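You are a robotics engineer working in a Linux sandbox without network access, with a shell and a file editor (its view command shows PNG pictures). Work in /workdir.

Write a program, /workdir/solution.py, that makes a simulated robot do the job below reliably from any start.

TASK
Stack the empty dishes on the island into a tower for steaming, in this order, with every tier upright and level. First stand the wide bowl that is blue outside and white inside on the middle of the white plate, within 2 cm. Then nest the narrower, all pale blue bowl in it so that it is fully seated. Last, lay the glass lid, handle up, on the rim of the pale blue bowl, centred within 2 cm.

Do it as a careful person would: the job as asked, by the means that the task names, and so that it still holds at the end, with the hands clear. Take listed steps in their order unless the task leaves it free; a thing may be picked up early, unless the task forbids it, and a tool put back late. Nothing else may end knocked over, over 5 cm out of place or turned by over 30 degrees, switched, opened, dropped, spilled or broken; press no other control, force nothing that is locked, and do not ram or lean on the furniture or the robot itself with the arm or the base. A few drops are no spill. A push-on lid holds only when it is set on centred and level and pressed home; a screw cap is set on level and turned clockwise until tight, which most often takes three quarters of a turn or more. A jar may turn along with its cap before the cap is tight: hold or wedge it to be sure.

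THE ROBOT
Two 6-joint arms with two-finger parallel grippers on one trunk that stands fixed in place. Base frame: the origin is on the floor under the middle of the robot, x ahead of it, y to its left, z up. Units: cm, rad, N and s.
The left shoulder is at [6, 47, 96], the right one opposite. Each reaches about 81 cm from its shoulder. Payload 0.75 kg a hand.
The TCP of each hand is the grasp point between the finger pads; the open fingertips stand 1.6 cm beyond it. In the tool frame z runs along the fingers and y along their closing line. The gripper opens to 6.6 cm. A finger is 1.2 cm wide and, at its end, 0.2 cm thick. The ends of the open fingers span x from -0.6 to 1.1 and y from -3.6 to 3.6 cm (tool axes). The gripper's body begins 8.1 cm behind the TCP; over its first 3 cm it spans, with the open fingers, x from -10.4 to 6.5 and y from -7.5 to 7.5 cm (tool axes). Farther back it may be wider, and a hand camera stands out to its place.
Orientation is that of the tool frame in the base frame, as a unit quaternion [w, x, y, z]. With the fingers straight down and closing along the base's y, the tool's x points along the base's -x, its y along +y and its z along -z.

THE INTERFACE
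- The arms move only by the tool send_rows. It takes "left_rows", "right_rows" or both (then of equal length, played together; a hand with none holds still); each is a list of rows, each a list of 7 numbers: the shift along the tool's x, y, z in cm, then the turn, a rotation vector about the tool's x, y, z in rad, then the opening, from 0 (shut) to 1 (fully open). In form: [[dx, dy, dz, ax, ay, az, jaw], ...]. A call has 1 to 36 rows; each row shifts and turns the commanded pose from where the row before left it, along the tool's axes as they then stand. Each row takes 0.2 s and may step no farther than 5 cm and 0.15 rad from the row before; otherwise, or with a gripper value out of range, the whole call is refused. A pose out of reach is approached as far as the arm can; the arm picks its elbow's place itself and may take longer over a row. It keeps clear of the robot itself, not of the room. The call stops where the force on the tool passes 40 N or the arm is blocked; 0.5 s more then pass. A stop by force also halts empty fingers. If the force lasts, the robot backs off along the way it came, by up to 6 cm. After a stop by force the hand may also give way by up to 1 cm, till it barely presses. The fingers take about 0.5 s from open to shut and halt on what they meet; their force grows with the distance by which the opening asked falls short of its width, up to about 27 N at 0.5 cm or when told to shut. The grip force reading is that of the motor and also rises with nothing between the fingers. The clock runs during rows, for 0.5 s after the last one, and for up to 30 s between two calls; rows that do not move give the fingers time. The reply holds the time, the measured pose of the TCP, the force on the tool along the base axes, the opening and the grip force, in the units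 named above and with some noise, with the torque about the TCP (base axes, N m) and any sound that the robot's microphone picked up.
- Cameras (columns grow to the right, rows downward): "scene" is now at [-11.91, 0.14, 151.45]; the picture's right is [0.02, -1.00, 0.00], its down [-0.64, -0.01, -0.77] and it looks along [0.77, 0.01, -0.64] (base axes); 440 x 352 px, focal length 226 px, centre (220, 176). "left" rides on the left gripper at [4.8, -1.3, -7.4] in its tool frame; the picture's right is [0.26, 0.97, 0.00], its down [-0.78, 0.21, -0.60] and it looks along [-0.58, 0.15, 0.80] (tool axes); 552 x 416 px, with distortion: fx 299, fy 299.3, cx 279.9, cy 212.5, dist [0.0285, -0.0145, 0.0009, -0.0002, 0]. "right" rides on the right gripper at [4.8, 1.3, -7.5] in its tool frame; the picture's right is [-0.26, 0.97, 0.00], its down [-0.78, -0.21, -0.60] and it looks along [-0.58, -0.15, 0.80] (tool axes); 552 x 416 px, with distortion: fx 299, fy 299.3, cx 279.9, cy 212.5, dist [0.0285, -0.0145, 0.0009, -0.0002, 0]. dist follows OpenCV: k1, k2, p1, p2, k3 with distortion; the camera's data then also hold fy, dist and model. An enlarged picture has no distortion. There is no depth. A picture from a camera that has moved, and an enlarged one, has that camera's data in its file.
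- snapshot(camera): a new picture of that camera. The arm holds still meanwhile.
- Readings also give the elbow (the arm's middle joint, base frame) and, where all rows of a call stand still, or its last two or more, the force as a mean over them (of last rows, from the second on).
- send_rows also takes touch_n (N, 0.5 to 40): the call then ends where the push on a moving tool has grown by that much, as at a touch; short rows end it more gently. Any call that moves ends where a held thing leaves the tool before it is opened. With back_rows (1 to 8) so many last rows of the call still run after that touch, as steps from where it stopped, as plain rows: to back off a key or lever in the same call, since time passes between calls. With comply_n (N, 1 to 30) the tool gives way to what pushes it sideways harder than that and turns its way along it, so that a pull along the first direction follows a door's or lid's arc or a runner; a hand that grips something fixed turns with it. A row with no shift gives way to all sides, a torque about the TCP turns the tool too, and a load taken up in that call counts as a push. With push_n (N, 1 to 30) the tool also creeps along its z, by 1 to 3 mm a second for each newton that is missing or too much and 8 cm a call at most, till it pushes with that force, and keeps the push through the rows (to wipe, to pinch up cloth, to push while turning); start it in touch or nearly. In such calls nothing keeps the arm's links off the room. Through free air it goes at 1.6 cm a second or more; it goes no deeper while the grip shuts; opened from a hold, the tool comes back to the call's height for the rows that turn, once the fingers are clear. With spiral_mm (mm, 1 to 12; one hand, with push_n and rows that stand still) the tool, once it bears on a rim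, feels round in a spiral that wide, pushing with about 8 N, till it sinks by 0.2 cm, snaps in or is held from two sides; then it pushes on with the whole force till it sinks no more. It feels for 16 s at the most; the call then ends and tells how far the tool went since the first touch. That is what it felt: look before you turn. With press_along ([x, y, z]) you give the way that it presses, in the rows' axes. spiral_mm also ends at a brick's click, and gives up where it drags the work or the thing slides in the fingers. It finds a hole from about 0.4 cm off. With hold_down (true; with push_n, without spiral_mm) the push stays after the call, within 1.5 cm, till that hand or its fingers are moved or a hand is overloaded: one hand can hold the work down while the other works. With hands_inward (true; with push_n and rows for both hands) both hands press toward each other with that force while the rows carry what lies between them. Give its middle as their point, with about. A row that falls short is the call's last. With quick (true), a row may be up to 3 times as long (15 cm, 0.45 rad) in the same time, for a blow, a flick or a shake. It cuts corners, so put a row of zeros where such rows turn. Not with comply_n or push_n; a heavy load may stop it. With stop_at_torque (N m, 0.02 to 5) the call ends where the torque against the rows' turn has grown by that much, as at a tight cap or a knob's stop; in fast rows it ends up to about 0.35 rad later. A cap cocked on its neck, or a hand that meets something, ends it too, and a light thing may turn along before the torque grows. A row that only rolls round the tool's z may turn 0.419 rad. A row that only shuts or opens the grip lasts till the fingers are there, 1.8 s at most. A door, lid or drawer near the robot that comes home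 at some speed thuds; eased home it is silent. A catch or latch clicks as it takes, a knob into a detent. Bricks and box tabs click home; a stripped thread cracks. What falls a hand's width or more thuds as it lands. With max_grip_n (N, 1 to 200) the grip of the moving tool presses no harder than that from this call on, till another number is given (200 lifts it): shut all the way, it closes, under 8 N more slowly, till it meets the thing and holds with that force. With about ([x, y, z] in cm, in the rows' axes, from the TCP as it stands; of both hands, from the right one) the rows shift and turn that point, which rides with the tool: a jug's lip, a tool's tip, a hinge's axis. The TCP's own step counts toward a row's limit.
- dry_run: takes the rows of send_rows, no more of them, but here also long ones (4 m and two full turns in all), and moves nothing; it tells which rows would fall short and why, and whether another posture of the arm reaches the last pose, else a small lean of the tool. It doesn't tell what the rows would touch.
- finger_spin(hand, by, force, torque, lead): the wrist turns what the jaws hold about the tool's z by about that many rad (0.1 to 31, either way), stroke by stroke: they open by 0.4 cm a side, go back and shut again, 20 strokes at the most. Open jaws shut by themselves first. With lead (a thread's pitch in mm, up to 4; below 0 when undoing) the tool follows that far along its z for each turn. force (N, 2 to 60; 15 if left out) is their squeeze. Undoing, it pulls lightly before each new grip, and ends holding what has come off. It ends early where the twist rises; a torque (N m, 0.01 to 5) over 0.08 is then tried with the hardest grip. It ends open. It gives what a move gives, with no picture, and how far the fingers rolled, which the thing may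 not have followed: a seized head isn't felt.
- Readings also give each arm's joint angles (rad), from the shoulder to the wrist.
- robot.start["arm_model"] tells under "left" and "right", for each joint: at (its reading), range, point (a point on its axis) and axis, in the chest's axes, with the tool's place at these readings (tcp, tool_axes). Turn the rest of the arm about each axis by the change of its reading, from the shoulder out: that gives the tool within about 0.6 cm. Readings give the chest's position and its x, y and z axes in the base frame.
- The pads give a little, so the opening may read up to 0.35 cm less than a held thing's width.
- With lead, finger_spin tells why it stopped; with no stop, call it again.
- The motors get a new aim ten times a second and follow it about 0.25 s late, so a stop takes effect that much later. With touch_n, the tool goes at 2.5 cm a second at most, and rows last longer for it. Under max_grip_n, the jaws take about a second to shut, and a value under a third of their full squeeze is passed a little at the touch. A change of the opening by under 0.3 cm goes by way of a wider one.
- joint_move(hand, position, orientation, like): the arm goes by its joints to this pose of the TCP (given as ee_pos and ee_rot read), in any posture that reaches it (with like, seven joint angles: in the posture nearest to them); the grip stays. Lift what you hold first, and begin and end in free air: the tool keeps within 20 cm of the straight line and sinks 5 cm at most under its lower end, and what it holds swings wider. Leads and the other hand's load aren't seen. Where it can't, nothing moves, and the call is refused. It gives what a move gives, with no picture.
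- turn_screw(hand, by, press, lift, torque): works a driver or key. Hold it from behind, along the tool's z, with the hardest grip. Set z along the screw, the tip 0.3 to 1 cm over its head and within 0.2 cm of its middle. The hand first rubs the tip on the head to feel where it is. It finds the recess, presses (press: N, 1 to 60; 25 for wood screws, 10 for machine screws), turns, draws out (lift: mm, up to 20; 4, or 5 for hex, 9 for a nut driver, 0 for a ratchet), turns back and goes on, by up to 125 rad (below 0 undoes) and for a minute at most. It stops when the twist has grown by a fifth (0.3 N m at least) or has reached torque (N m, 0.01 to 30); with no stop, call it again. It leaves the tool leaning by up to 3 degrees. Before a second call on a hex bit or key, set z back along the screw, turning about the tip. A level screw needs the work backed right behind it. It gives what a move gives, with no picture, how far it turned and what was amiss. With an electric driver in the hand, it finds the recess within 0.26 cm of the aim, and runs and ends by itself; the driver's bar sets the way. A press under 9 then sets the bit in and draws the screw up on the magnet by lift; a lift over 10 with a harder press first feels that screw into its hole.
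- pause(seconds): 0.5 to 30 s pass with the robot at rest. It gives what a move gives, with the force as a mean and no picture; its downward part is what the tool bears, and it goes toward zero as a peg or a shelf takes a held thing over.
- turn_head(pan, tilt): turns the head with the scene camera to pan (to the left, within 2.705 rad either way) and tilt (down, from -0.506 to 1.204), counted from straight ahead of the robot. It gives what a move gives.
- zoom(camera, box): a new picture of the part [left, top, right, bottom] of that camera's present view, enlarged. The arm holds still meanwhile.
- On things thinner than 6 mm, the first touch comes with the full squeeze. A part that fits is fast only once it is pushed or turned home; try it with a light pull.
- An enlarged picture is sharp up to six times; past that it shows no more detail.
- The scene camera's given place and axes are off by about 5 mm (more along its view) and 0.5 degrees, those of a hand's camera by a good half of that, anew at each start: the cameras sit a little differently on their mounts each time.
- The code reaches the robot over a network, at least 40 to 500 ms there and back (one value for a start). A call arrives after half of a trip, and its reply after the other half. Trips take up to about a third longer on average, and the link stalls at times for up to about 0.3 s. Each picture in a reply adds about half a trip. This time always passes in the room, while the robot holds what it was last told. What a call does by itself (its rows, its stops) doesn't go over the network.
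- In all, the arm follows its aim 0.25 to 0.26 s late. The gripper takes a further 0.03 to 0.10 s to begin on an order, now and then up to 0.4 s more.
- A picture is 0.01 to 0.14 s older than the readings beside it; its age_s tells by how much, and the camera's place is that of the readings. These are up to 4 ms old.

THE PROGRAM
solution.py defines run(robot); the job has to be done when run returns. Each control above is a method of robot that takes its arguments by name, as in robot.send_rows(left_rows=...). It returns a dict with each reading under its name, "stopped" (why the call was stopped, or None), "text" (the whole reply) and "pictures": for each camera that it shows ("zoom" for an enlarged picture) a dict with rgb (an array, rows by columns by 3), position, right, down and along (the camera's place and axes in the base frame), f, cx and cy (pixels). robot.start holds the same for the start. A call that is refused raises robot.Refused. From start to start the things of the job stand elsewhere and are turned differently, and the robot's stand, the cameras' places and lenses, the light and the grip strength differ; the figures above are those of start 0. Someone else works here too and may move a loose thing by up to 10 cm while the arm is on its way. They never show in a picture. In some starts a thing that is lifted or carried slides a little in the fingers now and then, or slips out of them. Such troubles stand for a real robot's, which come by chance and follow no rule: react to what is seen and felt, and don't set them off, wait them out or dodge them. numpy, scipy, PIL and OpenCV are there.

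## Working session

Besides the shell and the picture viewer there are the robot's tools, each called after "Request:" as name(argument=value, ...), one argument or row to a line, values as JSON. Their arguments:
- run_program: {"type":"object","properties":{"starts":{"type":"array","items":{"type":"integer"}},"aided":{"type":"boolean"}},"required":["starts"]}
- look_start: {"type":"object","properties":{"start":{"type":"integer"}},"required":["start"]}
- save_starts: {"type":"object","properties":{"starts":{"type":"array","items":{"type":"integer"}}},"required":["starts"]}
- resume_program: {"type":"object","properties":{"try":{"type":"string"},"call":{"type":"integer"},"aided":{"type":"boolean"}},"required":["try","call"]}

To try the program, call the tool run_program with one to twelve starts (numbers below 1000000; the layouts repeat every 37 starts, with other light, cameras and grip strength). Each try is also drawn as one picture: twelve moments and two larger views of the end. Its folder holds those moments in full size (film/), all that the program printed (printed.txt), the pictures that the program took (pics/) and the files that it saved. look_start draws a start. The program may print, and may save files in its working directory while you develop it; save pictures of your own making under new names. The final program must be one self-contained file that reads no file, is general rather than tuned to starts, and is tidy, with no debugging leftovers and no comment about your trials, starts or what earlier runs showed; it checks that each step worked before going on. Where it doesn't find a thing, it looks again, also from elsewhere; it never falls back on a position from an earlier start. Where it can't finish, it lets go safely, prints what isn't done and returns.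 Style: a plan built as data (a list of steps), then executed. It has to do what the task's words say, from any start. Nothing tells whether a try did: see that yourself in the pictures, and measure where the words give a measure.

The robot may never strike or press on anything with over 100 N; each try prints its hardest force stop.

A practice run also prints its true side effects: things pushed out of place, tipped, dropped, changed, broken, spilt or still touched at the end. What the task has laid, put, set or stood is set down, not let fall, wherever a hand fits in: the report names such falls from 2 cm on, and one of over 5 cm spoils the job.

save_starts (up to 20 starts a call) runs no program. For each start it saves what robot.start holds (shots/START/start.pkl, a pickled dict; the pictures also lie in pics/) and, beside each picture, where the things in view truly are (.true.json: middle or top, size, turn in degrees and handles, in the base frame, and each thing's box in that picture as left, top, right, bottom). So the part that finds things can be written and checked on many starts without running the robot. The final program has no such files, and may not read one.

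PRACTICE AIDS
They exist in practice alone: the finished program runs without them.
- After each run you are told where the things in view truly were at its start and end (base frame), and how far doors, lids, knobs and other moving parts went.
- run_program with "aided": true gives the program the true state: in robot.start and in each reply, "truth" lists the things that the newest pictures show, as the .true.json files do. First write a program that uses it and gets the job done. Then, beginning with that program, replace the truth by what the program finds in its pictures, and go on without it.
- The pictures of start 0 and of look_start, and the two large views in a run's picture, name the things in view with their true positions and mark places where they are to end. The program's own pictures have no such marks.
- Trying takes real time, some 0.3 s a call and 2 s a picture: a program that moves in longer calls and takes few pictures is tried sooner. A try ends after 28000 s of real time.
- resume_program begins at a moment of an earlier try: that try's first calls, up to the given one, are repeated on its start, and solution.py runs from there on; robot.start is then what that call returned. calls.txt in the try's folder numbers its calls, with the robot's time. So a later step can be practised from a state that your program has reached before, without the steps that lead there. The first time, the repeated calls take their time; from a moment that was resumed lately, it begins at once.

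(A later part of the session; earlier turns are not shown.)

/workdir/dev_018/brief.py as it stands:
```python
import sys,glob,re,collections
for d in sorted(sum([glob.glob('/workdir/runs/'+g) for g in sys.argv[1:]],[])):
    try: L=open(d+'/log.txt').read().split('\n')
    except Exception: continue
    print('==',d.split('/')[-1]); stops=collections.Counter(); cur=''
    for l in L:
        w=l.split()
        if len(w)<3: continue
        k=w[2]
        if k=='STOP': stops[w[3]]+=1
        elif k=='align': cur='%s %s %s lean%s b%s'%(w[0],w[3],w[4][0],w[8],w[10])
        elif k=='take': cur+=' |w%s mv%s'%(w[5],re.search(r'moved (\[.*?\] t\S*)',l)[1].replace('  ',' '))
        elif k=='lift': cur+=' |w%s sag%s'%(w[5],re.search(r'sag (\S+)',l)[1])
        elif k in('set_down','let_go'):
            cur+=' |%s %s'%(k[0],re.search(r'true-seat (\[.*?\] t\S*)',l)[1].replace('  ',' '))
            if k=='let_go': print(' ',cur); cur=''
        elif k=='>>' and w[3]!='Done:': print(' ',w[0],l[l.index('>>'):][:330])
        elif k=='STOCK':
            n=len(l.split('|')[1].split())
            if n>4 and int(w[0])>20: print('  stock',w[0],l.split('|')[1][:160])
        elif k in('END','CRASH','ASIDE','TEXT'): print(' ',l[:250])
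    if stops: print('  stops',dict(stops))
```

Request:
run_program(
  starts=[38,26,40,42,45,47],
  aided=true,
)

```text
start 38: the program crashed; ended at 0 s after 0 calls; force stops 0; side effects: none; picture: runs/023_start38/film.png
truly, at the start (base frame, cm): cereal bowl middle [47.4, -14.6, 94.8], turned -172.0 degrees; side plate middle [66.9, 10.3, 92.4], turned 4.0 degrees; pale blue serving bowl middle [53.0, 28.6, 95.6], turned -90.0 degrees; spare bowl top [47.4, -14.6, 92.2], turned -172.0 degrees; saucepan lid middle [69.0, -11.4, 94.3], turned -90.0 degrees; vent key middle [43.1, -25.2, 92.0], slid to -0.0 (shut 0.0, open 0.2)
truly, at the end (base frame, cm): cereal bowl middle [47.4, -14.6, 94.8], turned -172.0 degrees; side plate middle [66.9, 10.3, 92.4], turned 4.0 degrees; pale blue serving bowl middle [53.0, 28.6, 95.6], turned -90.0 degrees; spare bowl top [47.4, -14.6, 92.2], turned -172.0 degrees; saucepan lid middle [69.0, -11.4, 94.3], turned -90.0 degrees; vent key middle [43.1, -25.2, 92.0], slid to -0.0 (shut 0.0, open 0.2)
truly, parts that move: vent key slides from 0 (shut) to 2 (open) mm: -0 at the start, -0 to -0 on the way, -0 at the end
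Traceback (most recent call last):
  File "solution.py", line 1288, in run
    SPY=Spy(robot); SPY.fits=[]
  File "solution.py", line 1224, in __init__
    s.robot=robot; s.start=robot.start; s.Refused=robot.Refused; s.T={}; s.log=[]; s.last=robot.start; s.n=0; s.tag=''; s.out=open('log.txt','w'); s.stops=0; s.note(robot.start)
                                                                                                                                                              ~~~~~~^^^^^^^^^^^^^
  File "solution.py", line 1230, in note
    if t and 'left_ee_pos' in r and s.T and t.arm.opening==0 and s.tag[:4] not in('take','let_','alig'):
                                            ^^^^^
AttributeError: 'function' object has no attribute 'arm'

start 26: the program crashed; ended at 0 s after 0 calls; force stops 0; side effects: none; picture: runs/023_start26/film.png
truly, at the start (base frame, cm): cereal bowl middle [52.5, -18.2, 94.8], turned 65.0 degrees; side plate middle [65.0, 2.9, 92.4], turned -90.0 degrees; pale blue serving bowl middle [58.0, 22.9, 95.6], turned -90.0 degrees; spare bowl top [52.5, -18.2, 92.2], turned 65.0 degrees; saucepan lid middle [74.0, -17.1, 94.3], turned -90.0 degrees; skillet middle [58.3, -57.4, 100.5], turned 100.0 degrees; near burner grate middle [61.8, -57.1, 94.1], turned -90.0 degrees
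truly, at the end (base frame, cm): cereal bowl middle [52.5, -18.2, 94.8], turned 65.0 degrees; side plate middle [65.0, 2.9, 92.4], turned -90.0 degrees; pale blue serving bowl middle [58.0, 22.9, 95.6], turned -90.0 degrees; spare bowl top [52.5, -18.2, 92.2], turned 65.0 degrees; saucepan lid middle [74.0, -17.1, 94.3], turned -90.0 degrees; skillet middle [58.3, -57.4, 100.5], turned 100.0 degrees; near burner grate middle [61.8, -57.1, 94.1], turned -90.0 degrees
Traceback (most recent call last):
  File "solution.py", line 1288, in run
    SPY=Spy(robot); SPY.fits=[]
  File "solution.py", line 1224, in __init__
    s.robot=robot; s.start=robot.start; s.Refused=robot.Refused; s.T={}; s.log=[]; s.last=robot.start; s.n=0; s.tag=''; s.out=open('log.txt','w'); s.stops=0; s.note(robot.start)
                                                                                                                                                              ~~~~~~^^^^^^^^^^^^^
  File "solution.py", line 1230, in note
    if t and 'left_ee_pos' in r and s.T and t.arm.opening==0 and s.tag[:4] not in('take','let_','alig'):
                                            ^^^^^
AttributeError: 'function' object has no attribute 'arm'

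start 40: the program crashed; ended at 0 s after 0 calls; force stops 0; side effects: none; picture: runs/023_start40/film.png
truly, at the start (base frame, cm): cereal bowl middle [36.6, -15.8, 94.8], turned -179.0 degrees; side plate middle [46.2, 15.0, 92.4], turned -90.0 degrees; pale blue serving bowl middle [39.2, 35.0, 95.6], turned -90.0 degrees; spare bowl top [36.6, -15.8, 92.2], turned -179.0 degrees; saucepan lid middle [64.0, -8.8, 94.3], turned 76.0 degrees; vent key middle [33.1, -35.2, 92.0], slid to -0.0 (shut 0.0, open 0.2); skillet middle [43.3, -62.4, 100.5], turned 100.0 degrees; near burner grate middle [46.8, -62.1, 94.1], turned -90.0 degrees
truly, at the end (base frame, cm): cereal bowl middle [36.6, -15.8, 94.8], turned -179.0 degrees; side plate middle [46.2, 15.0, 92.4], turned -90.0 degrees; pale blue serving bowl middle [39.2, 35.0, 95.6], turned -90.0 degrees; spare bowl top [36.6, -15.8, 92.2], turned -179.0 degrees; saucepan lid middle [64.0, -8.8, 94.3], turned 76.0 degrees; vent key middle [33.1, -35.2, 92.0], slid to -0.0 (shut 0.0, open 0.2); skillet middle [43.3, -62.4, 100.5], turned 100.0 degrees; near burner grate middle [46.8, -62.1, 94.1], turned -90.0 degrees
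truly, parts that move: vent key slides from 0 (shut) to 2 (open) mm: -0 at the start, -0 to -0 on the way, -0 at the end
Traceback (most recent call last):
  File "solution.py", line 1288, in run
    SPY=Spy(robot); SPY.fits=[]
  File "solution.py", line 1224, in __init__
    s.robot=robot; s.start=robot.start; s.Refused=robot.Refused; s.T={}; s.log=[]; s.last=robot.start; s.n=0; s.tag=''; s.out=open('log.txt','w'); s.stops=0; s.note(robot.start)
                                                                                                                                                              ~~~~~~^^^^^^^^^^^^^
  File "solution.py", line 1230, in note
    if t and 'left_ee_pos' in r and s.T and t.arm.opening==0 and s.tag[:4] not in('take','let_','alig'):
                                            ^^^^^
AttributeError: 'function' object has no attribute 'arm'

start 42: the program crashed; ended at 0 s after 0 calls; force stops 0; side effects: none; picture: runs/023_start42/film.png
truly, at the start (base frame, cm): cereal bowl middle [34.1, -19.2, 94.8], turned -90.0 degrees; side plate middle [43.9, 10.0, 92.4], turned -90.0 degrees; pale blue serving bowl middle [36.9, 30.0, 95.6], turned -90.0 degrees; spare bowl top [34.1, -19.2, 92.2], turned -90.0 degrees; saucepan lid middle [58.9, -17.0, 94.3], turned 88.0 degrees; vent key middle [33.1, -40.2, 92.0], slid to -0.0 (shut 0.0, open 0.2); near burner grate middle [46.8, -67.1, 94.1], turned -90.0 degrees; skillet middle [43.3, -67.4, 100.5], turned 100.0 degrees
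truly, at the end (base frame, cm): cereal bowl middle [34.1, -19.2, 94.8], turned -90.0 degrees; side plate middle [43.9, 10.0, 92.4], turned -90.0 degrees; pale blue serving bowl middle [36.9, 30.0, 95.6], turned -90.0 degrees; spare bowl top [34.1, -19.2, 92.2], turned -90.0 degrees; saucepan lid middle [58.9, -17.0, 94.3], turned 88.0 degrees; vent key middle [33.1, -40.2, 92.0], slid to -0.0 (shut 0.0, open 0.2); near burner grate middle [46.8, -67.1, 94.1], turned -90.0 degrees; skillet middle [43.3, -67.4, 100.5], turned 100.0 degrees
truly, parts that move: vent key slides from 0 (shut) to 2 (open) mm: -0 at the start, -0 to -0 on the way, -0 at the end
Traceback (most recent call last):
  File "solution.py", line 1288, in run
    SPY=Spy(robot); SPY.fits=[]
  File "solution.py", line 1224, in __init__
    s.robot=robot; s.start=robot.start; s.Refused=robot.Refused; s.T={}; s.log=[]; s.last=robot.start; s.n=0; s.tag=''; s.out=open('log.txt','w'); s.stops=0; s.note(robot.start)
                                                                                                                                                              ~~~~~~^^^^^^^^^^^^^
  File "solution.py", line 1230, in note
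    if t and 'left_ee_pos' in r and s.T and t.arm.opening==0 and s.tag[:4] not in('take','let_','alig'):
                                            ^^^^^
AttributeError: 'function' object has no attribute 'arm'

start 45: the program crashed; ended at 0 s after 0 calls; force stops 0; side effects: none; picture: runs/023_start45/film.png
truly, at the start (base frame, cm): cereal bowl middle [35.4, -13.0, 94.8], turned 141.0 degrees; side plate middle [59.9, 15.2, 92.4], turned 49.0 degrees; pale blue serving bowl middle [43.0, 37.9, 95.6], turned -90.0 degrees; spare bowl top [35.4, -13.0, 92.2], turned 141.0 degrees; saucepan lid middle [60.0, -11.2, 94.3], turned -2.0 degrees; skillet middle [43.3, -52.4, 100.5], turned 100.0 degrees; near burner grate middle [46.8, -52.1, 94.1], turned -90.0 degrees; vent key middle [33.1, -25.2, 92.0], slid to -0.0 (shut 0.0, open 0.2)
truly, at the end (base frame, cm): cereal bowl middle [35.4, -13.0, 94.8], turned 141.0 degrees; side plate middle [59.9, 15.2, 92.4], turned 49.0 degrees; pale blue serving bowl middle [43.0, 37.9, 95.6], turned -90.0 degrees; spare bowl top [35.4, -13.0, 92.2], turned 141.0 degrees; saucepan lid middle [60.0, -11.2, 94.3], turned -2.0 degrees; skillet middle [43.3, -52.4, 100.5], turned 100.0 degrees; near burner grate middle [46.8, -52.1, 94.1], turned -90.0 degrees; vent key middle [33.1, -25.2, 92.0], slid to -0.0 (shut 0.0, open 0.2)
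truly, parts that move: vent key slides from 0 (shut) to 2 (open) mm: -0 at the start, -0 to -0 on the way, -0 at the end
Traceback (most recent call last):
  File "solution.py", line 1288, in run
    SPY=Spy(robot); SPY.fits=[]
  File "solution.py", line 1224, in __init__
    s.robot=robot; s.start=robot.start; s.Refused=robot.Refused; s.T={}; s.log=[]; s.last=robot.start; s.n=0; s.tag=''; s.out=open('log.txt','w'); s.stops=0; s.note(robot.start)
                                                                                                                                                              ~~~~~~^^^^^^^^^^^^^
  File "solution.py", line 1230, in note
    if t and 'left_ee_pos' in r and s.T and t.arm.opening==0 and s.tag[:4] not in('take','let_','alig'):
                                            ^^^^^
AttributeError: 'function' object has no attribute 'arm'

start 47: the program crashed; ended at 0 s after 0 calls; force stops 0; side effects: none; picture: runs/023_start47/film.png
truly, at the start (base frame, cm): cereal bowl middle [34.1, -15.2, 94.8], turned 174.0 degrees; side plate middle [53.2, 5.0, 92.4], turned -90.0 degrees; pale blue serving bowl middle [46.2, 25.0, 95.6], turned -90.0 degrees; spare bowl top [34.1, -15.2, 92.2], turned 174.0 degrees; saucepan lid middle [65.9, -22.8, 94.3], turned 110.0 degrees; vent key middle [33.1, -45.2, 92.0], slid to -0.0 (shut 0.0, open 0.2)
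truly, at the end (base frame, cm): cereal bowl middle [34.1, -15.2, 94.8], turned 174.0 degrees; side plate middle [53.2, 5.0, 92.4], turned -90.0 degrees; pale blue serving bowl middle [46.2, 25.0, 95.6], turned -90.0 degrees; spare bowl top [34.1, -15.2, 92.2], turned 174.0 degrees; saucepan lid middle [65.9, -22.8, 94.3], turned 110.0 degrees; vent key middle [33.1, -45.2, 92.0], slid to -0.0 (shut 0.0, open 0.2)
truly, parts that move: vent key slides from 0 (shut) to 2 (open) mm: -0 at the start, -0 to -0 on the way, -0 at the end
Traceback (most recent call last):
  File "solution.py", line 1288, in run
    SPY=Spy(robot); SPY.fits=[]
  File "solution.py", line 1224, in __init__
    s.robot=robot; s.start=robot.start; s.Refused=robot.Refused; s.T={}; s.log=[]; s.last=robot.start; s.n=0; s.tag=''; s.out=open('log.txt','w'); s.stops=0; s.note(robot.start)
                                                                                                                                                              ~~~~~~^^^^^^^^^^^^^
  File "solution.py", line 1230, in note
    if t and 'left_ee_pos' in r and s.T and t.arm.opening==0 and s.tag[:4] not in('take','let_','alig'):
                                            ^^^^^
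AttributeError: 'function' object has no attribute 'arm'
```

```bash
cd /workdir; python3 dev/brief.py '023*'
```

```text
== 023_start26
== 023_start38
== 023_start40
== 023_start42
== 023_start45
== 023_start47
```

```bash
cd /workdir; ls; ls dev; cat dev/build.sh; cat dev/xspy.py; wc -l dev/p*.py
```

```text
dev
dev_018
pics
runs
shots
solution.py
start0
a4.py
a5.py
base.py
bench.py
bench2.py
brief.py
build.sh
cal.py
e1.py
e2.py
e3.py
e4.py
ed.py
p1_geom.py
p2_dishes.py
p3_arm.py
p4_plan.py
p5_fit.py
p6_search.py
p7_task.py
reach.py
sheet.py
show.py
t_aside.py
t_col.py
t_far.py
t_fit.py
t_fit2.py
t_plan.py
v1.py
v10.py
v2.py
v3.py
v4.py
v5.py
v6.py
v7.py
v8.py
v9.py
vlib.py
x10.py
x10b.py
x11.py
x12.py
x13.py
x5_aided.py
x6_task.py
x7.py
x8.py
x9.py
xspy.py
xstart.py
#!/bin/bash
cd /workdir/dev; cat p1_geom.py p2_dishes.py p5_fit.py p6_search.py p3_arm.py p4_plan.py p7_task.py "$@" > ../solution.py; python3 -c "import ast;ast.parse(open('../solution.py').read())"


import pickle, sys, traceback
np.set_printoptions(precision=2, suppress=True, linewidth=200)
TRUE = {PLATE:'side plate', WIDE:'cereal bowl', PALE:'pale blue serving bowl', LID:'saucepan lid'}
K4 = {d:n[:4] for d,n in TRUE.items()}
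class Spy:
    def __init__(s, robot):
        s.robot=robot; s.start=robot.start; s.Refused=robot.Refused; s.T={}; s.log=[]; s.last=robot.start; s.n=0; s.tag=''; s.out=open('log.txt','w'); s.stops=0; s.note(robot.start)
    def note(s, r):
        for t in r.get('truth') or []:
            if 'centre' in t: s.T[t['name']] = t
        if 'left_ee_pos' in r: s.last = r
        t=getattr(s,'tr',None)
        if t and 'left_ee_pos' in r and s.T and t.arm.opening==0 and s.tag[:4] not in('take','let_','alig'):
            old=t.arm.reading; t.arm.reading=r; rel=t.arm.pose.inverse().points(s.mid(t.dish)[None])[0]; w=t.arm.width; t.arm.reading=old
            if s.rel is not None and np.linalg.norm(rel-s.rel)>0.7 and s.tag[:5]!='press': s.say('  SLID',s.tag,(rel-s.rel).round(1),'h %.1f'%(s.foot(t.dish)[2]-91.4),'t',s.tilt(t.dish),'w',w,'since %.1fs'%(r['t']-s.t0))
            s.rel=rel
        else: s.rel=None; s.t0=s.last['t']
        if r.get('stopped'): s.say('  STOP', s.tag, r['stopped'][:30] if 'force' in r['stopped'] else r['stopped'])
        elif 'left_ee_pos' in r and s.n:
            extra=[l for l in r['text'].split('\n') if not l.startswith(('t:','left_','right_','chest','head pan','left joints allow','right joints allow','stops so far','truth'))]
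            if extra: s.say('TEXT', extra)
        for cam, pic in r.get('pictures', {}).items():
            pic=dict(pic); pic['rgb']=cv2.imencode('.png', pic['rgb'])[1]
            s.log.append(dict(tag=s.tag, cam=cam, n=s.n, pic=pic, T=dict(s.T), r={k:v for k,v in s.last.items() if k not in ('pictures','text','truth','arm_model')}))
        return r
    def say(s, *a): print(s.n, '%.0fs'%s.last['t'], *a, file=s.out, flush=True)
    def __getattr__(s, name):
        def call(**kw):
            s.n += 1
            return s.note(getattr(s.robot, name)(**kw))
        return call
    def mid(s, d): return np.array(s.T[TRUE[d]]['centre'], float) if TRUE[d] in s.T else np.full(3,np.nan)
    def foot(s, d): return s.mid(d) - d.height/2*UP
    def tilt(s, d): return s.T.get(TRUE[d],{}).get('tilt')
    def tell(s): return ' '.join(f"{K4[d]}{s.foot(d)}t{s.tilt(d)}" for d in DISHES)
SPY=None
def wrap(cls, name, after, before=None):
    f=getattr(cls,name)
    def g(self,*a,**k):
        if before: before(self,*a)
        r=f(self,*a,**k); after(self,r,*a); return r
    setattr(cls,name,g)
def _fit(k,r,view,d,guess,spread,*a):
    SPY.log[-1].setdefault('fits',[]).append((K4[d],r.pose.p,r.pose.R,r.support,r.count,view.eye,view.axes))
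    SPY.fits.append('%s%.2f/%d'%(K4[d][0].upper() if d is not LID else 'L',r.support,r.count))
wrap(Kitchen,'fit',_fit)
def fits():
    o=' '.join(SPY.fits); SPY.fits=[]; return o
def stepinfo(name):
    def before(t,*a): SPY.tag=name+'_'+K4[t.dish]; SPY.tr=t
    def after(t,r,*a):
        b=SPY; d=t.dish; ex=''
        if name=='align': ex='%s cost %.1f lean %.0f bend %.2f>%.2f bias %s'%(t.arm.side,t.carry.cost,np.degrees(np.arcsin(t.grip.R[1,2])),-t.arm.joints(t.carry.start@t.grip)[2],-t.arm.joints(t.carry.end@t.grip)[2],np.degrees(t.arm.bias).round(1))
        elif name=='take': ex='w %.2f moved %s t%s'%(t.arm.width,b.foot(d)-b.at,b.tilt(d))
        else: ex='w %.2f true-seat %s t%s est %s t%.0f'%(t.arm.width,b.foot(d)-(b.foot(t.base)+t.base.seat*UP if t.base else t.seat),b.tilt(d),t.where[d].above(d.height/2)-d.height/2*UP-t.seat,np.degrees(t.where[d].tilt))
        if name=='align': b.at=b.foot(d)
        if name in('lift','try_hold'): ex+=' slid %.1f'%(t.grip.above(1.0)[2]-t.carry.grip.above(1.0)[2])
        if name=='lift': ex+=' sag %.0f'%np.degrees(np.arccos(np.clip(t.grip.R[2]@t.carry.grip.R[2],-1,1)))
        b.say(' ',name.ljust(8),K4[d],ex,'|',fits())
    wrap(Transfer,name,after,before)
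for n in ('align','take','try_hold','lift','bring','press','set_down','put_back','let_go'): stepinfo(n)
wrap(Kitchen,'take_stock',lambda k,r: SPY.say('STOCK',' '.join('%s%s t%.0f/%s'%(K4[d],(p.p-SPY.foot(d) if SPY.T else p.p).round(1),np.degrees(p.tilt),SPY.tilt(d)) for d,p in k.where.items()),'|',fits()),lambda k: setattr(SPY,'tag','stock'))
wrap(Kitchen,'plan_aside',lambda k,r,*a: SPY.say('ASIDE',r[0] and r[0].end.p,r[1]))
_run=run
def print(*a,file=None,**k):
    import builtins
    if file: builtins.print(*a,file=file,**k)
    else: SPY.say('>>',*a,'|',fits(),SPY.tell() if 'Done' not in a[0] else '')
def run(robot):
    global SPY
    SPY=Spy(robot); SPY.fits=[]
    try: _run(SPY); SPY.say('END',SPY.tell())
    except Exception: SPY.say('CRASH',traceback.format_exc()); raise
    finally: pickle.dump(SPY.log, open('log.pkl','wb'))
  110 dev/p1_geom.py
   63 dev/p2_dishes.py
  224 dev/p3_arm.py
  119 dev/p4_plan.py
  211 dev/p5_fit.py
   78 dev/p6_search.py
  410 dev/p7_task.py
 1215 total
```

```bash
cd /workdir/dev; cat p1_geom.py p2_dishes.py p5_fit.py
```

```text
"""Stacks plate, wide bowl, pale bowl and glass lid into a tower for steaming.

Lengths are in cm and angles in rad, in the robot's base frame unless a name says otherwise.
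"""
from dataclasses import dataclass
from functools import cached_property

import cv2
import numpy as np
from scipy.spatial.transform import Rotation

UP = np.array([0.0, 0.0, 1.0])
COUNTER_Z = 91.4


# ---------------------------------------------------------------------------- geometry

def unit(v):
    return v / np.maximum(np.linalg.norm(v, axis=-1, keepdims=True), 1e-9)


def flat(v):
    return v * np.array([1.0, 1.0, 0.0])


def gap(a, b):
    """Horizontal distance."""
    return np.linalg.norm(flat(a - b), axis=-1)


def heading(azimuth, elevation=0.0):
    azimuth, elevation = np.broadcast_arrays(azimuth, elevation)
    return np.stack([np.cos(azimuth) * np.cos(elevation), np.sin(azimuth) * np.cos(elevation), np.sin(elevation)], -1)


def azimuth_of(v):
    return np.arctan2(v[..., 1], v[..., 0])


def circle(radius, height, count=120):
    return radius * heading(np.linspace(0, 2 * np.pi, count, endpoint=False)) + height * UP


def turn(vector):
    return Rotation.from_rotvec(vector).as_matrix()


def turn_vector(matrix):
    return Rotation.from_matrix(matrix).as_rotvec()


def axes_from(y, z):
    return np.stack([np.cross(y, z), y, z], -1)


def wrapped(angle):
    return (angle + np.pi) % (2 * np.pi) - np.pi


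@dataclass
class Pose:
    """Place and axes of a hand's TCP, a camera or the middle of a dish's foot. Either may be a batch."""
    p: np.ndarray
    R: np.ndarray

    def __matmul__(self, other):
        return Pose(self.p + (self.R @ other.p[..., None])[..., 0], self.R @ other.R)

    def __getitem__(self, index):
        return Pose(self.p[index], self.R[index])

    def inverse(self):
        return Pose(-self.R.T @ self.p, self.R.T)

    def shifted(self, by):
        return Pose(self.p + by, self.R)

    def spun(self, yaw):
        """The same pose turned about its own z."""
        return Pose(self.p, self.R @ turn(np.multiply.outer(yaw, UP)))

    def points(self, local):
        return self.p[..., None, :] + local @ np.swapaxes(self.R, -1, -2)

    def above(self, height):
        """The point so far along its z."""
        return self.p + height * self.R[..., 2]

    def toward(self, other, share):
        """The pose at a share of the straight way to another pose."""
        share = np.asarray(share)[..., None]
        return Pose(self.p + share * (other.p - self.p), turn(share * turn_vector(other.R @ self.R.T)) @ self.R)

    def levelled(self):
        """The same pose with its z turned upright the shortest way."""
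        about = np.cross(self.R[:, 2], UP)
        return Pose(self.p, turn(about / np.sinc(self.tilt / np.pi)) @ self.R)

    @property
    def tilt(self):
        return np.arccos(np.clip(self.R[2, 2], -1, 1))


def upright(foot):
    return Pose(np.asarray(foot, float), np.eye(3))


def camera_pose(picture):
    axes = np.transpose([picture["right"], picture["down"], picture["along"]])
    return Pose(np.array(picture["position"], float), Rotation.from_matrix(axes).as_matrix())


# ---------------------------------------------------------------------------- the dishes

@dataclass(frozen=True)
class Patch:
    """A patch of a dish's surface, with the range of its colour as compared with the counter's stone."""
    radius: float              # toward the camera; away from it if negative
    height: float
    brightness: tuple = (0.0, 9.0)
    blueness: tuple = (-1.0, 1.0)
    roughness: float = 0.06


@dataclass(frozen=True)
class Dish:
    """A round dish. Its shape is given in pairs of radius and height above the foot."""
    name: str
    shells: tuple              # outlines of its opaque, convex parts, each from the bottom up
    rings: tuple               # circles that show as edges
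    bulk: tuple                # cylinders that hold it, the widest first
    patches: tuple
    seat: float = 0.0          # height at which the next tier's foot rests in or on it
    pinch: tuple = ()          # middle of the stretch of wall, or of the knob, that is gripped
    bite: float = 0.0          # how far below that the fingertips go on a wall
    flare: float = 0.0         # slant of the gripped wall
    width: tuple = ()          # least and greatest opening of fingers that hold it
    wide_open: float = 6.6     # opening of the fingers as they come
    loose: float = 6.6         # opening of the fingers as they leave

    @property
    def radius(self):
        return self.bulk[0][0]

    @property
    def height(self):
        return self.bulk[-1][1]

    def radius_below(self, height):
        return max(radius for radius, level in self.shells[0] if level < height)


PLATE = Dish("white plate",
             shells=(((5.5, 0.0), (9.99, 1.81), (9.95, 1.95)),), rings=(), bulk=((10.0, 2.0),),
             patches=(Patch(6.5, 1.0, (0.6, 9.0), (-0.15, 0.12)), Patch(-3.0, 0.6, (0.6, 9.0), (-0.15, 0.12))),
             seat=0.6)
WIDE = Dish("wide blue and white bowl",
            shells=(((3.45, 0.05), (4.99, 1.67), (5.99, 2.76), (6.8, 4.04), (7.22, 5.32), (7.38, 6.77)),),
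            rings=((7.35, 6.78), (3.46, 0.93)), bulk=((7.5, 6.8),),
            patches=(Patch(-6.5, 4.6, (0.5, 9.0), (-0.25, 0.15)), Patch(7.2, 5.3, blueness=(0.2, 1.0), roughness=0.2)),
            seat=0.85, pinch=(7.0, 5.25), bite=1.6, flare=0.3, width=(0.35, 2.2), wide_open=5.4, loose=3.2)
PALE = Dish("pale blue bowl",
            shells=(((3.48, 0.0), (3.79, 0.63), (4.4, 2.25), (5.22, 4.97), (5.95, 8.2)),),
            rings=((5.97, 8.19), (5.74, 8.35), (3.41, 0.85)), bulk=((6.0, 8.3),),
            patches=(Patch(-5.0, 5.0, (0.35, 9.0), (0.02, 0.45)), Patch(5.3, 5.5, blueness=(-0.1, 0.4), roughness=0.2)),
            seat=8.35, pinch=(5.5, 6.95), bite=1.35, flare=0.24, width=(0.2, 1.6), wide_open=5.4, loose=2.0)
LID = Dish("glass lid",
           shells=(((8.1, 0.0), (9.0, 0.79), (9.0, 0.95), (8.1, 1.48)), ((1.16, 3.2), (0.85, 4.3)),
                   ((1.58, 4.47), (1.94, 4.85), (2.01, 5.46), (1.69, 5.8))),
           rings=((8.21, 1.4), (8.05, 0.01)), bulk=((9.0, 1.6), (6.0, 3.0), (2.0, 5.8)),
           patches=(Patch(0.8, 5.8, (0.0, 0.85), roughness=0.2), Patch(5.0, 2.5, (0.35, 9.0), roughness=0.5)),
           pinch=(0.0, 5.1), width=(1.4, 4.6))
DISHES = (PLATE, WIDE, PALE, LID)


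# ---------------------------------------------------------------------------- fitting a dish to a picture

class View:
    """A picture without distortion, with the pose of its camera."""

    def __init__(self, picture, camera):
        self.eye, self.axes = camera.p, camera.R.T
        self.f, self.centre = picture["f"], np.array([picture["cx"], picture["cy"]])
        self.rgb = picture["rgb"].astype(np.float32)
        self.size = np.array(self.rgb.shape[1::-1])

    def depth(self, points):
        return (points - self.eye) @ self.axes[2]

    def pixels(self, points):
        local = (points - self.eye) @ self.axes.T
        return self.centre + self.f * local[..., :2] / np.maximum(local[..., 2:], 1e-3)

    def holds(self, points):
        pixels = self.pixels(points)
        return ((pixels > 2) & (pixels < self.size - 3)).all(-1) & (self.depth(points) > 1.5)

    @cached_property
    def gradients(self):
        return gradient_squares(self.rgb)

    @cached_property
    def stone(self):
        """Colour of the counter's speckled stone, the grainiest part of the picture."""
        grain = graininess(self.rgb)
        return np.median(self.rgb[grain >= np.percentile(grain, 75)], axis=0) + 1.0


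def graininess(rgb):
    grey = rgb.mean(2)
    return cv2.medianBlur(np.minimum(8 * np.abs(grey - cv2.blur(grey, (5, 5))), 255).astype(np.uint8), 15)


def gradient_squares(rgb):
    """Squares and product (xx, xy, yy) of a picture's colour gradient."""
    smooth = cv2.GaussianBlur(rgb, (0, 0), 0.8)
    gx, gy = (cv2.Sobel(smooth, cv2.CV_32F, *order, scale=1 / 8) for order in ((1, 0), (0, 1)))
    return np.dstack([(gx * gx).mean(2), (gx * gy).mean(2), (gy * gy).mean(2)])


def sample(image, pixels):
    grid = pixels.reshape(len(pixels), -1, 2).astype(np.float32)
    values = cv2.remap(image, grid, None, cv2.INTER_LINEAR)
    return values.reshape(pixels.shape[:-1] + image.shape[2:])


def hidden(points, eye, middles, radii):
    """Which points the balls hide from an eye."""
    rays = points - eye
    lengths = np.linalg.norm(rays, axis=-1)
    along = (middles - eye) @ np.swapaxes(rays / lengths[..., None], -1, -2)
    beside = ((middles - eye) ** 2).sum(-1)[..., None] - along ** 2
    return ((beside < radii[:, None] ** 2) & (along > 0) & (along < lengths[..., None, :] + radii[:, None])).any(-2)


def walled_off(points, eye, shells, pose):
    """Which points the shells of a dish at a pose hide from an eye."""
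    rays = points[:, None] + np.arange(0.4, 30, 0.2)[:, None] * unit(eye - points)[:, None]
    local = (rays - pose.p) @ pose.R
    radius, height = np.hypot(local[..., 0], local[..., 1]), local[..., 2]
    walled = np.zeros(len(points), bool)
    for shell in shells:
        radii, heights = np.transpose(shell)
        inside = radius < np.interp(height, heights, radii, left=0)
        walled |= (np.diff(inside) & (height[:, 1:] < heights[-1] + 0.1)).any(1)
    return walled


def behind(points, eye, others):
    """Which points any of some pairs of dish and pose hide from an eye."""
    return np.any([np.zeros(len(points), bool)] + [walled_off(points, eye, dish.shells, pose) for dish, pose in others], axis=0)


def edges(view, dish, pose, spacing=5.0):
    """Points of a dish that should show as edges, and the edges' directions in the picture."""
    loops = [(pose.points(circle(*ring)), [shell for shell in dish.shells if shell[-1][1] > ring[1] + 0.3])
             for ring in dish.rings]
    for number, shell in enumerate(dish.shells):
        body = pose.points(np.vstack([circle(*level) for level in shell]))
        hull = cv2.convexHull(view.pixels(body).astype(np.float32), returnPoints=False)[:, 0]
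        loops.append((body[hull], dish.shells[number + 1:]))
    points, directions = [], []
    for loop, covers in loops:
        loop = np.vstack([loop, loop[:1]])
        pixels = np.clip(view.pixels(loop), -view.size, 2 * view.size)
        run = np.r_[0, np.linalg.norm(np.diff(pixels, axis=0), axis=1).cumsum()]
        at = np.arange(0, run[-1], spacing)[:, None] + [-2, 0, 2]
        spots = np.stack([np.interp(at, run, axis, period=run[-1] or 1) for axis in loop.T], -1)
        spots = spots[view.holds(spots[:, 1]) & ~walled_off(spots[:, 1], view.eye, covers, pose)]
        points.append(spots[:, 1])
        directions.append(unit(view.pixels(spots[:, 2]) - view.pixels(spots[:, 0])))
    return np.vstack(points), np.vstack(directions)


def edge_profiles(view, pixels, along, across, reach):
    """How much the picture looks like an edge running `along`, and how steep it is, out to `reach` pixels across."""
    offsets = np.arange(-reach, reach + 1.0)[:, None, None] * across[:, None, None]
    xx, xy, yy = np.moveaxis(sample(view.gradients, pixels[:, None, None] + offsets
                                    + np.arange(-6, 7, 1.5)[:, None] * along[:, None, None]), -1, 0)
    nx, ny = across.T[:, :, None, None]
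    steep = np.maximum(nx * nx * xx + 2 * nx * ny * xy + ny * ny * yy, 0)
    straight = (steep - 3 * (xx + yy - steep)) / (xx + yy + 2.0)
    return np.maximum(straight, -0.5).mean(-1), np.sqrt(steep).mean(-1)


def summits(profiles):
    """Where the profiles have a maximum, and its exact offset from their middle."""
    before, here, after = profiles[:, :-2], profiles[:, 1:-1], profiles[:, 2:]
    offset = np.arange(here.shape[1]) - here.shape[1] // 2 + 0.5 * (before - after) / np.minimum(before - 2 * here + after, -1e-6)
    return (here > before) & (here >= after), offset


def edge_peaks(straight, steep):
    """Likely edges in the profiles: the profile's number, the offset in pixels and a weight.

    A border between smooth glaze and speckled stone of like colour is faint: it is straight without being the steepest.
    """
    weight = straight[:, 1:-1]
    sharp, sharp_at = summits(steep)
    faint, faint_at = summits(steep * np.maximum(straight, 0))
    faint &= cv2.dilate((sharp & (weight > 0.4)).astype(np.uint8), np.ones((1, 3))) == 0
    peaks = np.nonzero((sharp | faint) & (weight > 0.2))
    return peaks[0], np.where(sharp, sharp_at, faint_at)[peaks], weight[peaks]


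@dataclass
class Fit:
    pose: Pose
    support: float             # share of the edges in view that the picture bears out
    count: int                 # number of edge points in view


def fit_dish(view, dish, guess, spread, pivot=None, balls=None, others=()):
    """The pose of a dish that best explains the edges in a view.

    `spread` tells how far it may be from the guess: shifted in x, y, z and tilted about x, y round `pivot`.
    `balls` (an arm) and `others` (pairs of dish and pose) hide parts of it.
    """
    pivot = guess.p if pivot is None else pivot
    spread = np.array(spread, float) + 1e-4
    rng = np.random.default_rng(0)
    state = np.zeros(5)

    def posed(state):
        shift, tilt = np.split(state * spread, [3])
        R = turn([*tilt, 0.0])
        return Pose(pivot + shift + R @ (guess.p - pivot), R @ guess.R)

    for narrowing in (2.5, 1.0, 0.4, 0.0, 0.0):
        pose = posed(state)
        points, along = edges(view, dish, pose)
        seen = ~behind(points, view.eye, others)
        if balls is not None and len(points):
            seen &= ~hidden(points, view.eye, *balls)
        if seen.sum() < 15:
            return Fit(guess, 0.0, 0)
        points, along = points[seen], along[seen]
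        across, pixels = along[:, ::-1] * [1, -1], view.pixels(points)
        local = pose.inverse().points(points)
        slopes = np.stack([((view.pixels(posed(state + 0.01 * d).points(local)) - pixels) * across).sum(1) / 0.01
                           for d in np.eye(5)], 1)
        reach = int(np.clip(narrowing * np.percentile(np.linalg.norm(slopes, axis=1), 80), 5, 90))
        row, offset, weight = edge_peaks(*edge_profiles(view, pixels, along, across, reach))
        if len(row) < 15:
            return Fit(guess, 0.0, len(points))
        slack = 1.0 + reach / 25

        def agreement(steps):
            """For each step of the state and each peak, how well the peak fits."""
            return weight * np.exp(-0.5 * ((steps @ slopes[row].T - offset) / slack) ** 2)

        steps = np.zeros((1, 5))
        if narrowing:
            picks = rng.choice(len(row), (1500, 2 + (spread > 0.01).sum() // 2), p=weight / weight.sum())
            A = slopes[row[picks]]
            wanted = np.swapaxes(A, 1, 2) @ offset[picks][..., None] - 4 * state[:, None]
            steps = np.vstack([steps, np.linalg.solve(np.swapaxes(A, 1, 2) @ A + 4 * np.eye(5), wanted)[..., 0]])
        for keep in (20, 20, 20, 20, 1, 1):
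            best = np.maximum.reduceat(agreement(steps), np.flatnonzero(np.diff(row, prepend=-1)), axis=1)
            steps = steps[np.argsort(1.5 * ((state + steps) ** 2).sum(1) - best.sum(1))[:keep]]
            A = np.swapaxes(agreement(steps)[..., None] * slopes[row], 1, 2) / (3 * slack ** 2)
            steps = np.linalg.solve(A @ slopes[row] + np.eye(5), (A @ offset - state)[..., None])[..., 0]
        state = state + steps[0]
    borne_out = np.unique(row[(np.abs(slopes[row] @ steps[0] - offset) < 2.0) & (weight > 0.4)])
    return Fit(posed(state), len(borne_out) / len(points), len(points))


def looks_like(view, dish, pose, others=()):
    """Whether a view shows the colours of a dish at a pose, as far as `others` do not hide it."""
    arc = heading(azimuth_of(view.eye - pose.p) + np.linspace(-0.7, 0.7, 25))
    for patch in dish.patches:
        points = pose.above(patch.height) + patch.radius * arc
        points = points[view.holds(points)]
        if len(points) < 10:
            return False
        if behind(points, view.eye, others).mean() > 0.2:
            continue
        red, green, blue = (sample(view.rgb, view.pixels(points)) / view.stone).T
        brightness = (red + green + blue) / 3
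        if not (patch.brightness[0] < np.median(brightness) < patch.brightness[1]
                and patch.blueness[0] < np.median((blue - red) / (blue + red + 0.02)) < patch.blueness[1]
                and np.median(np.abs(np.diff(brightness))) < patch.roughness * np.median(brightness)):
            return False
    return True
```

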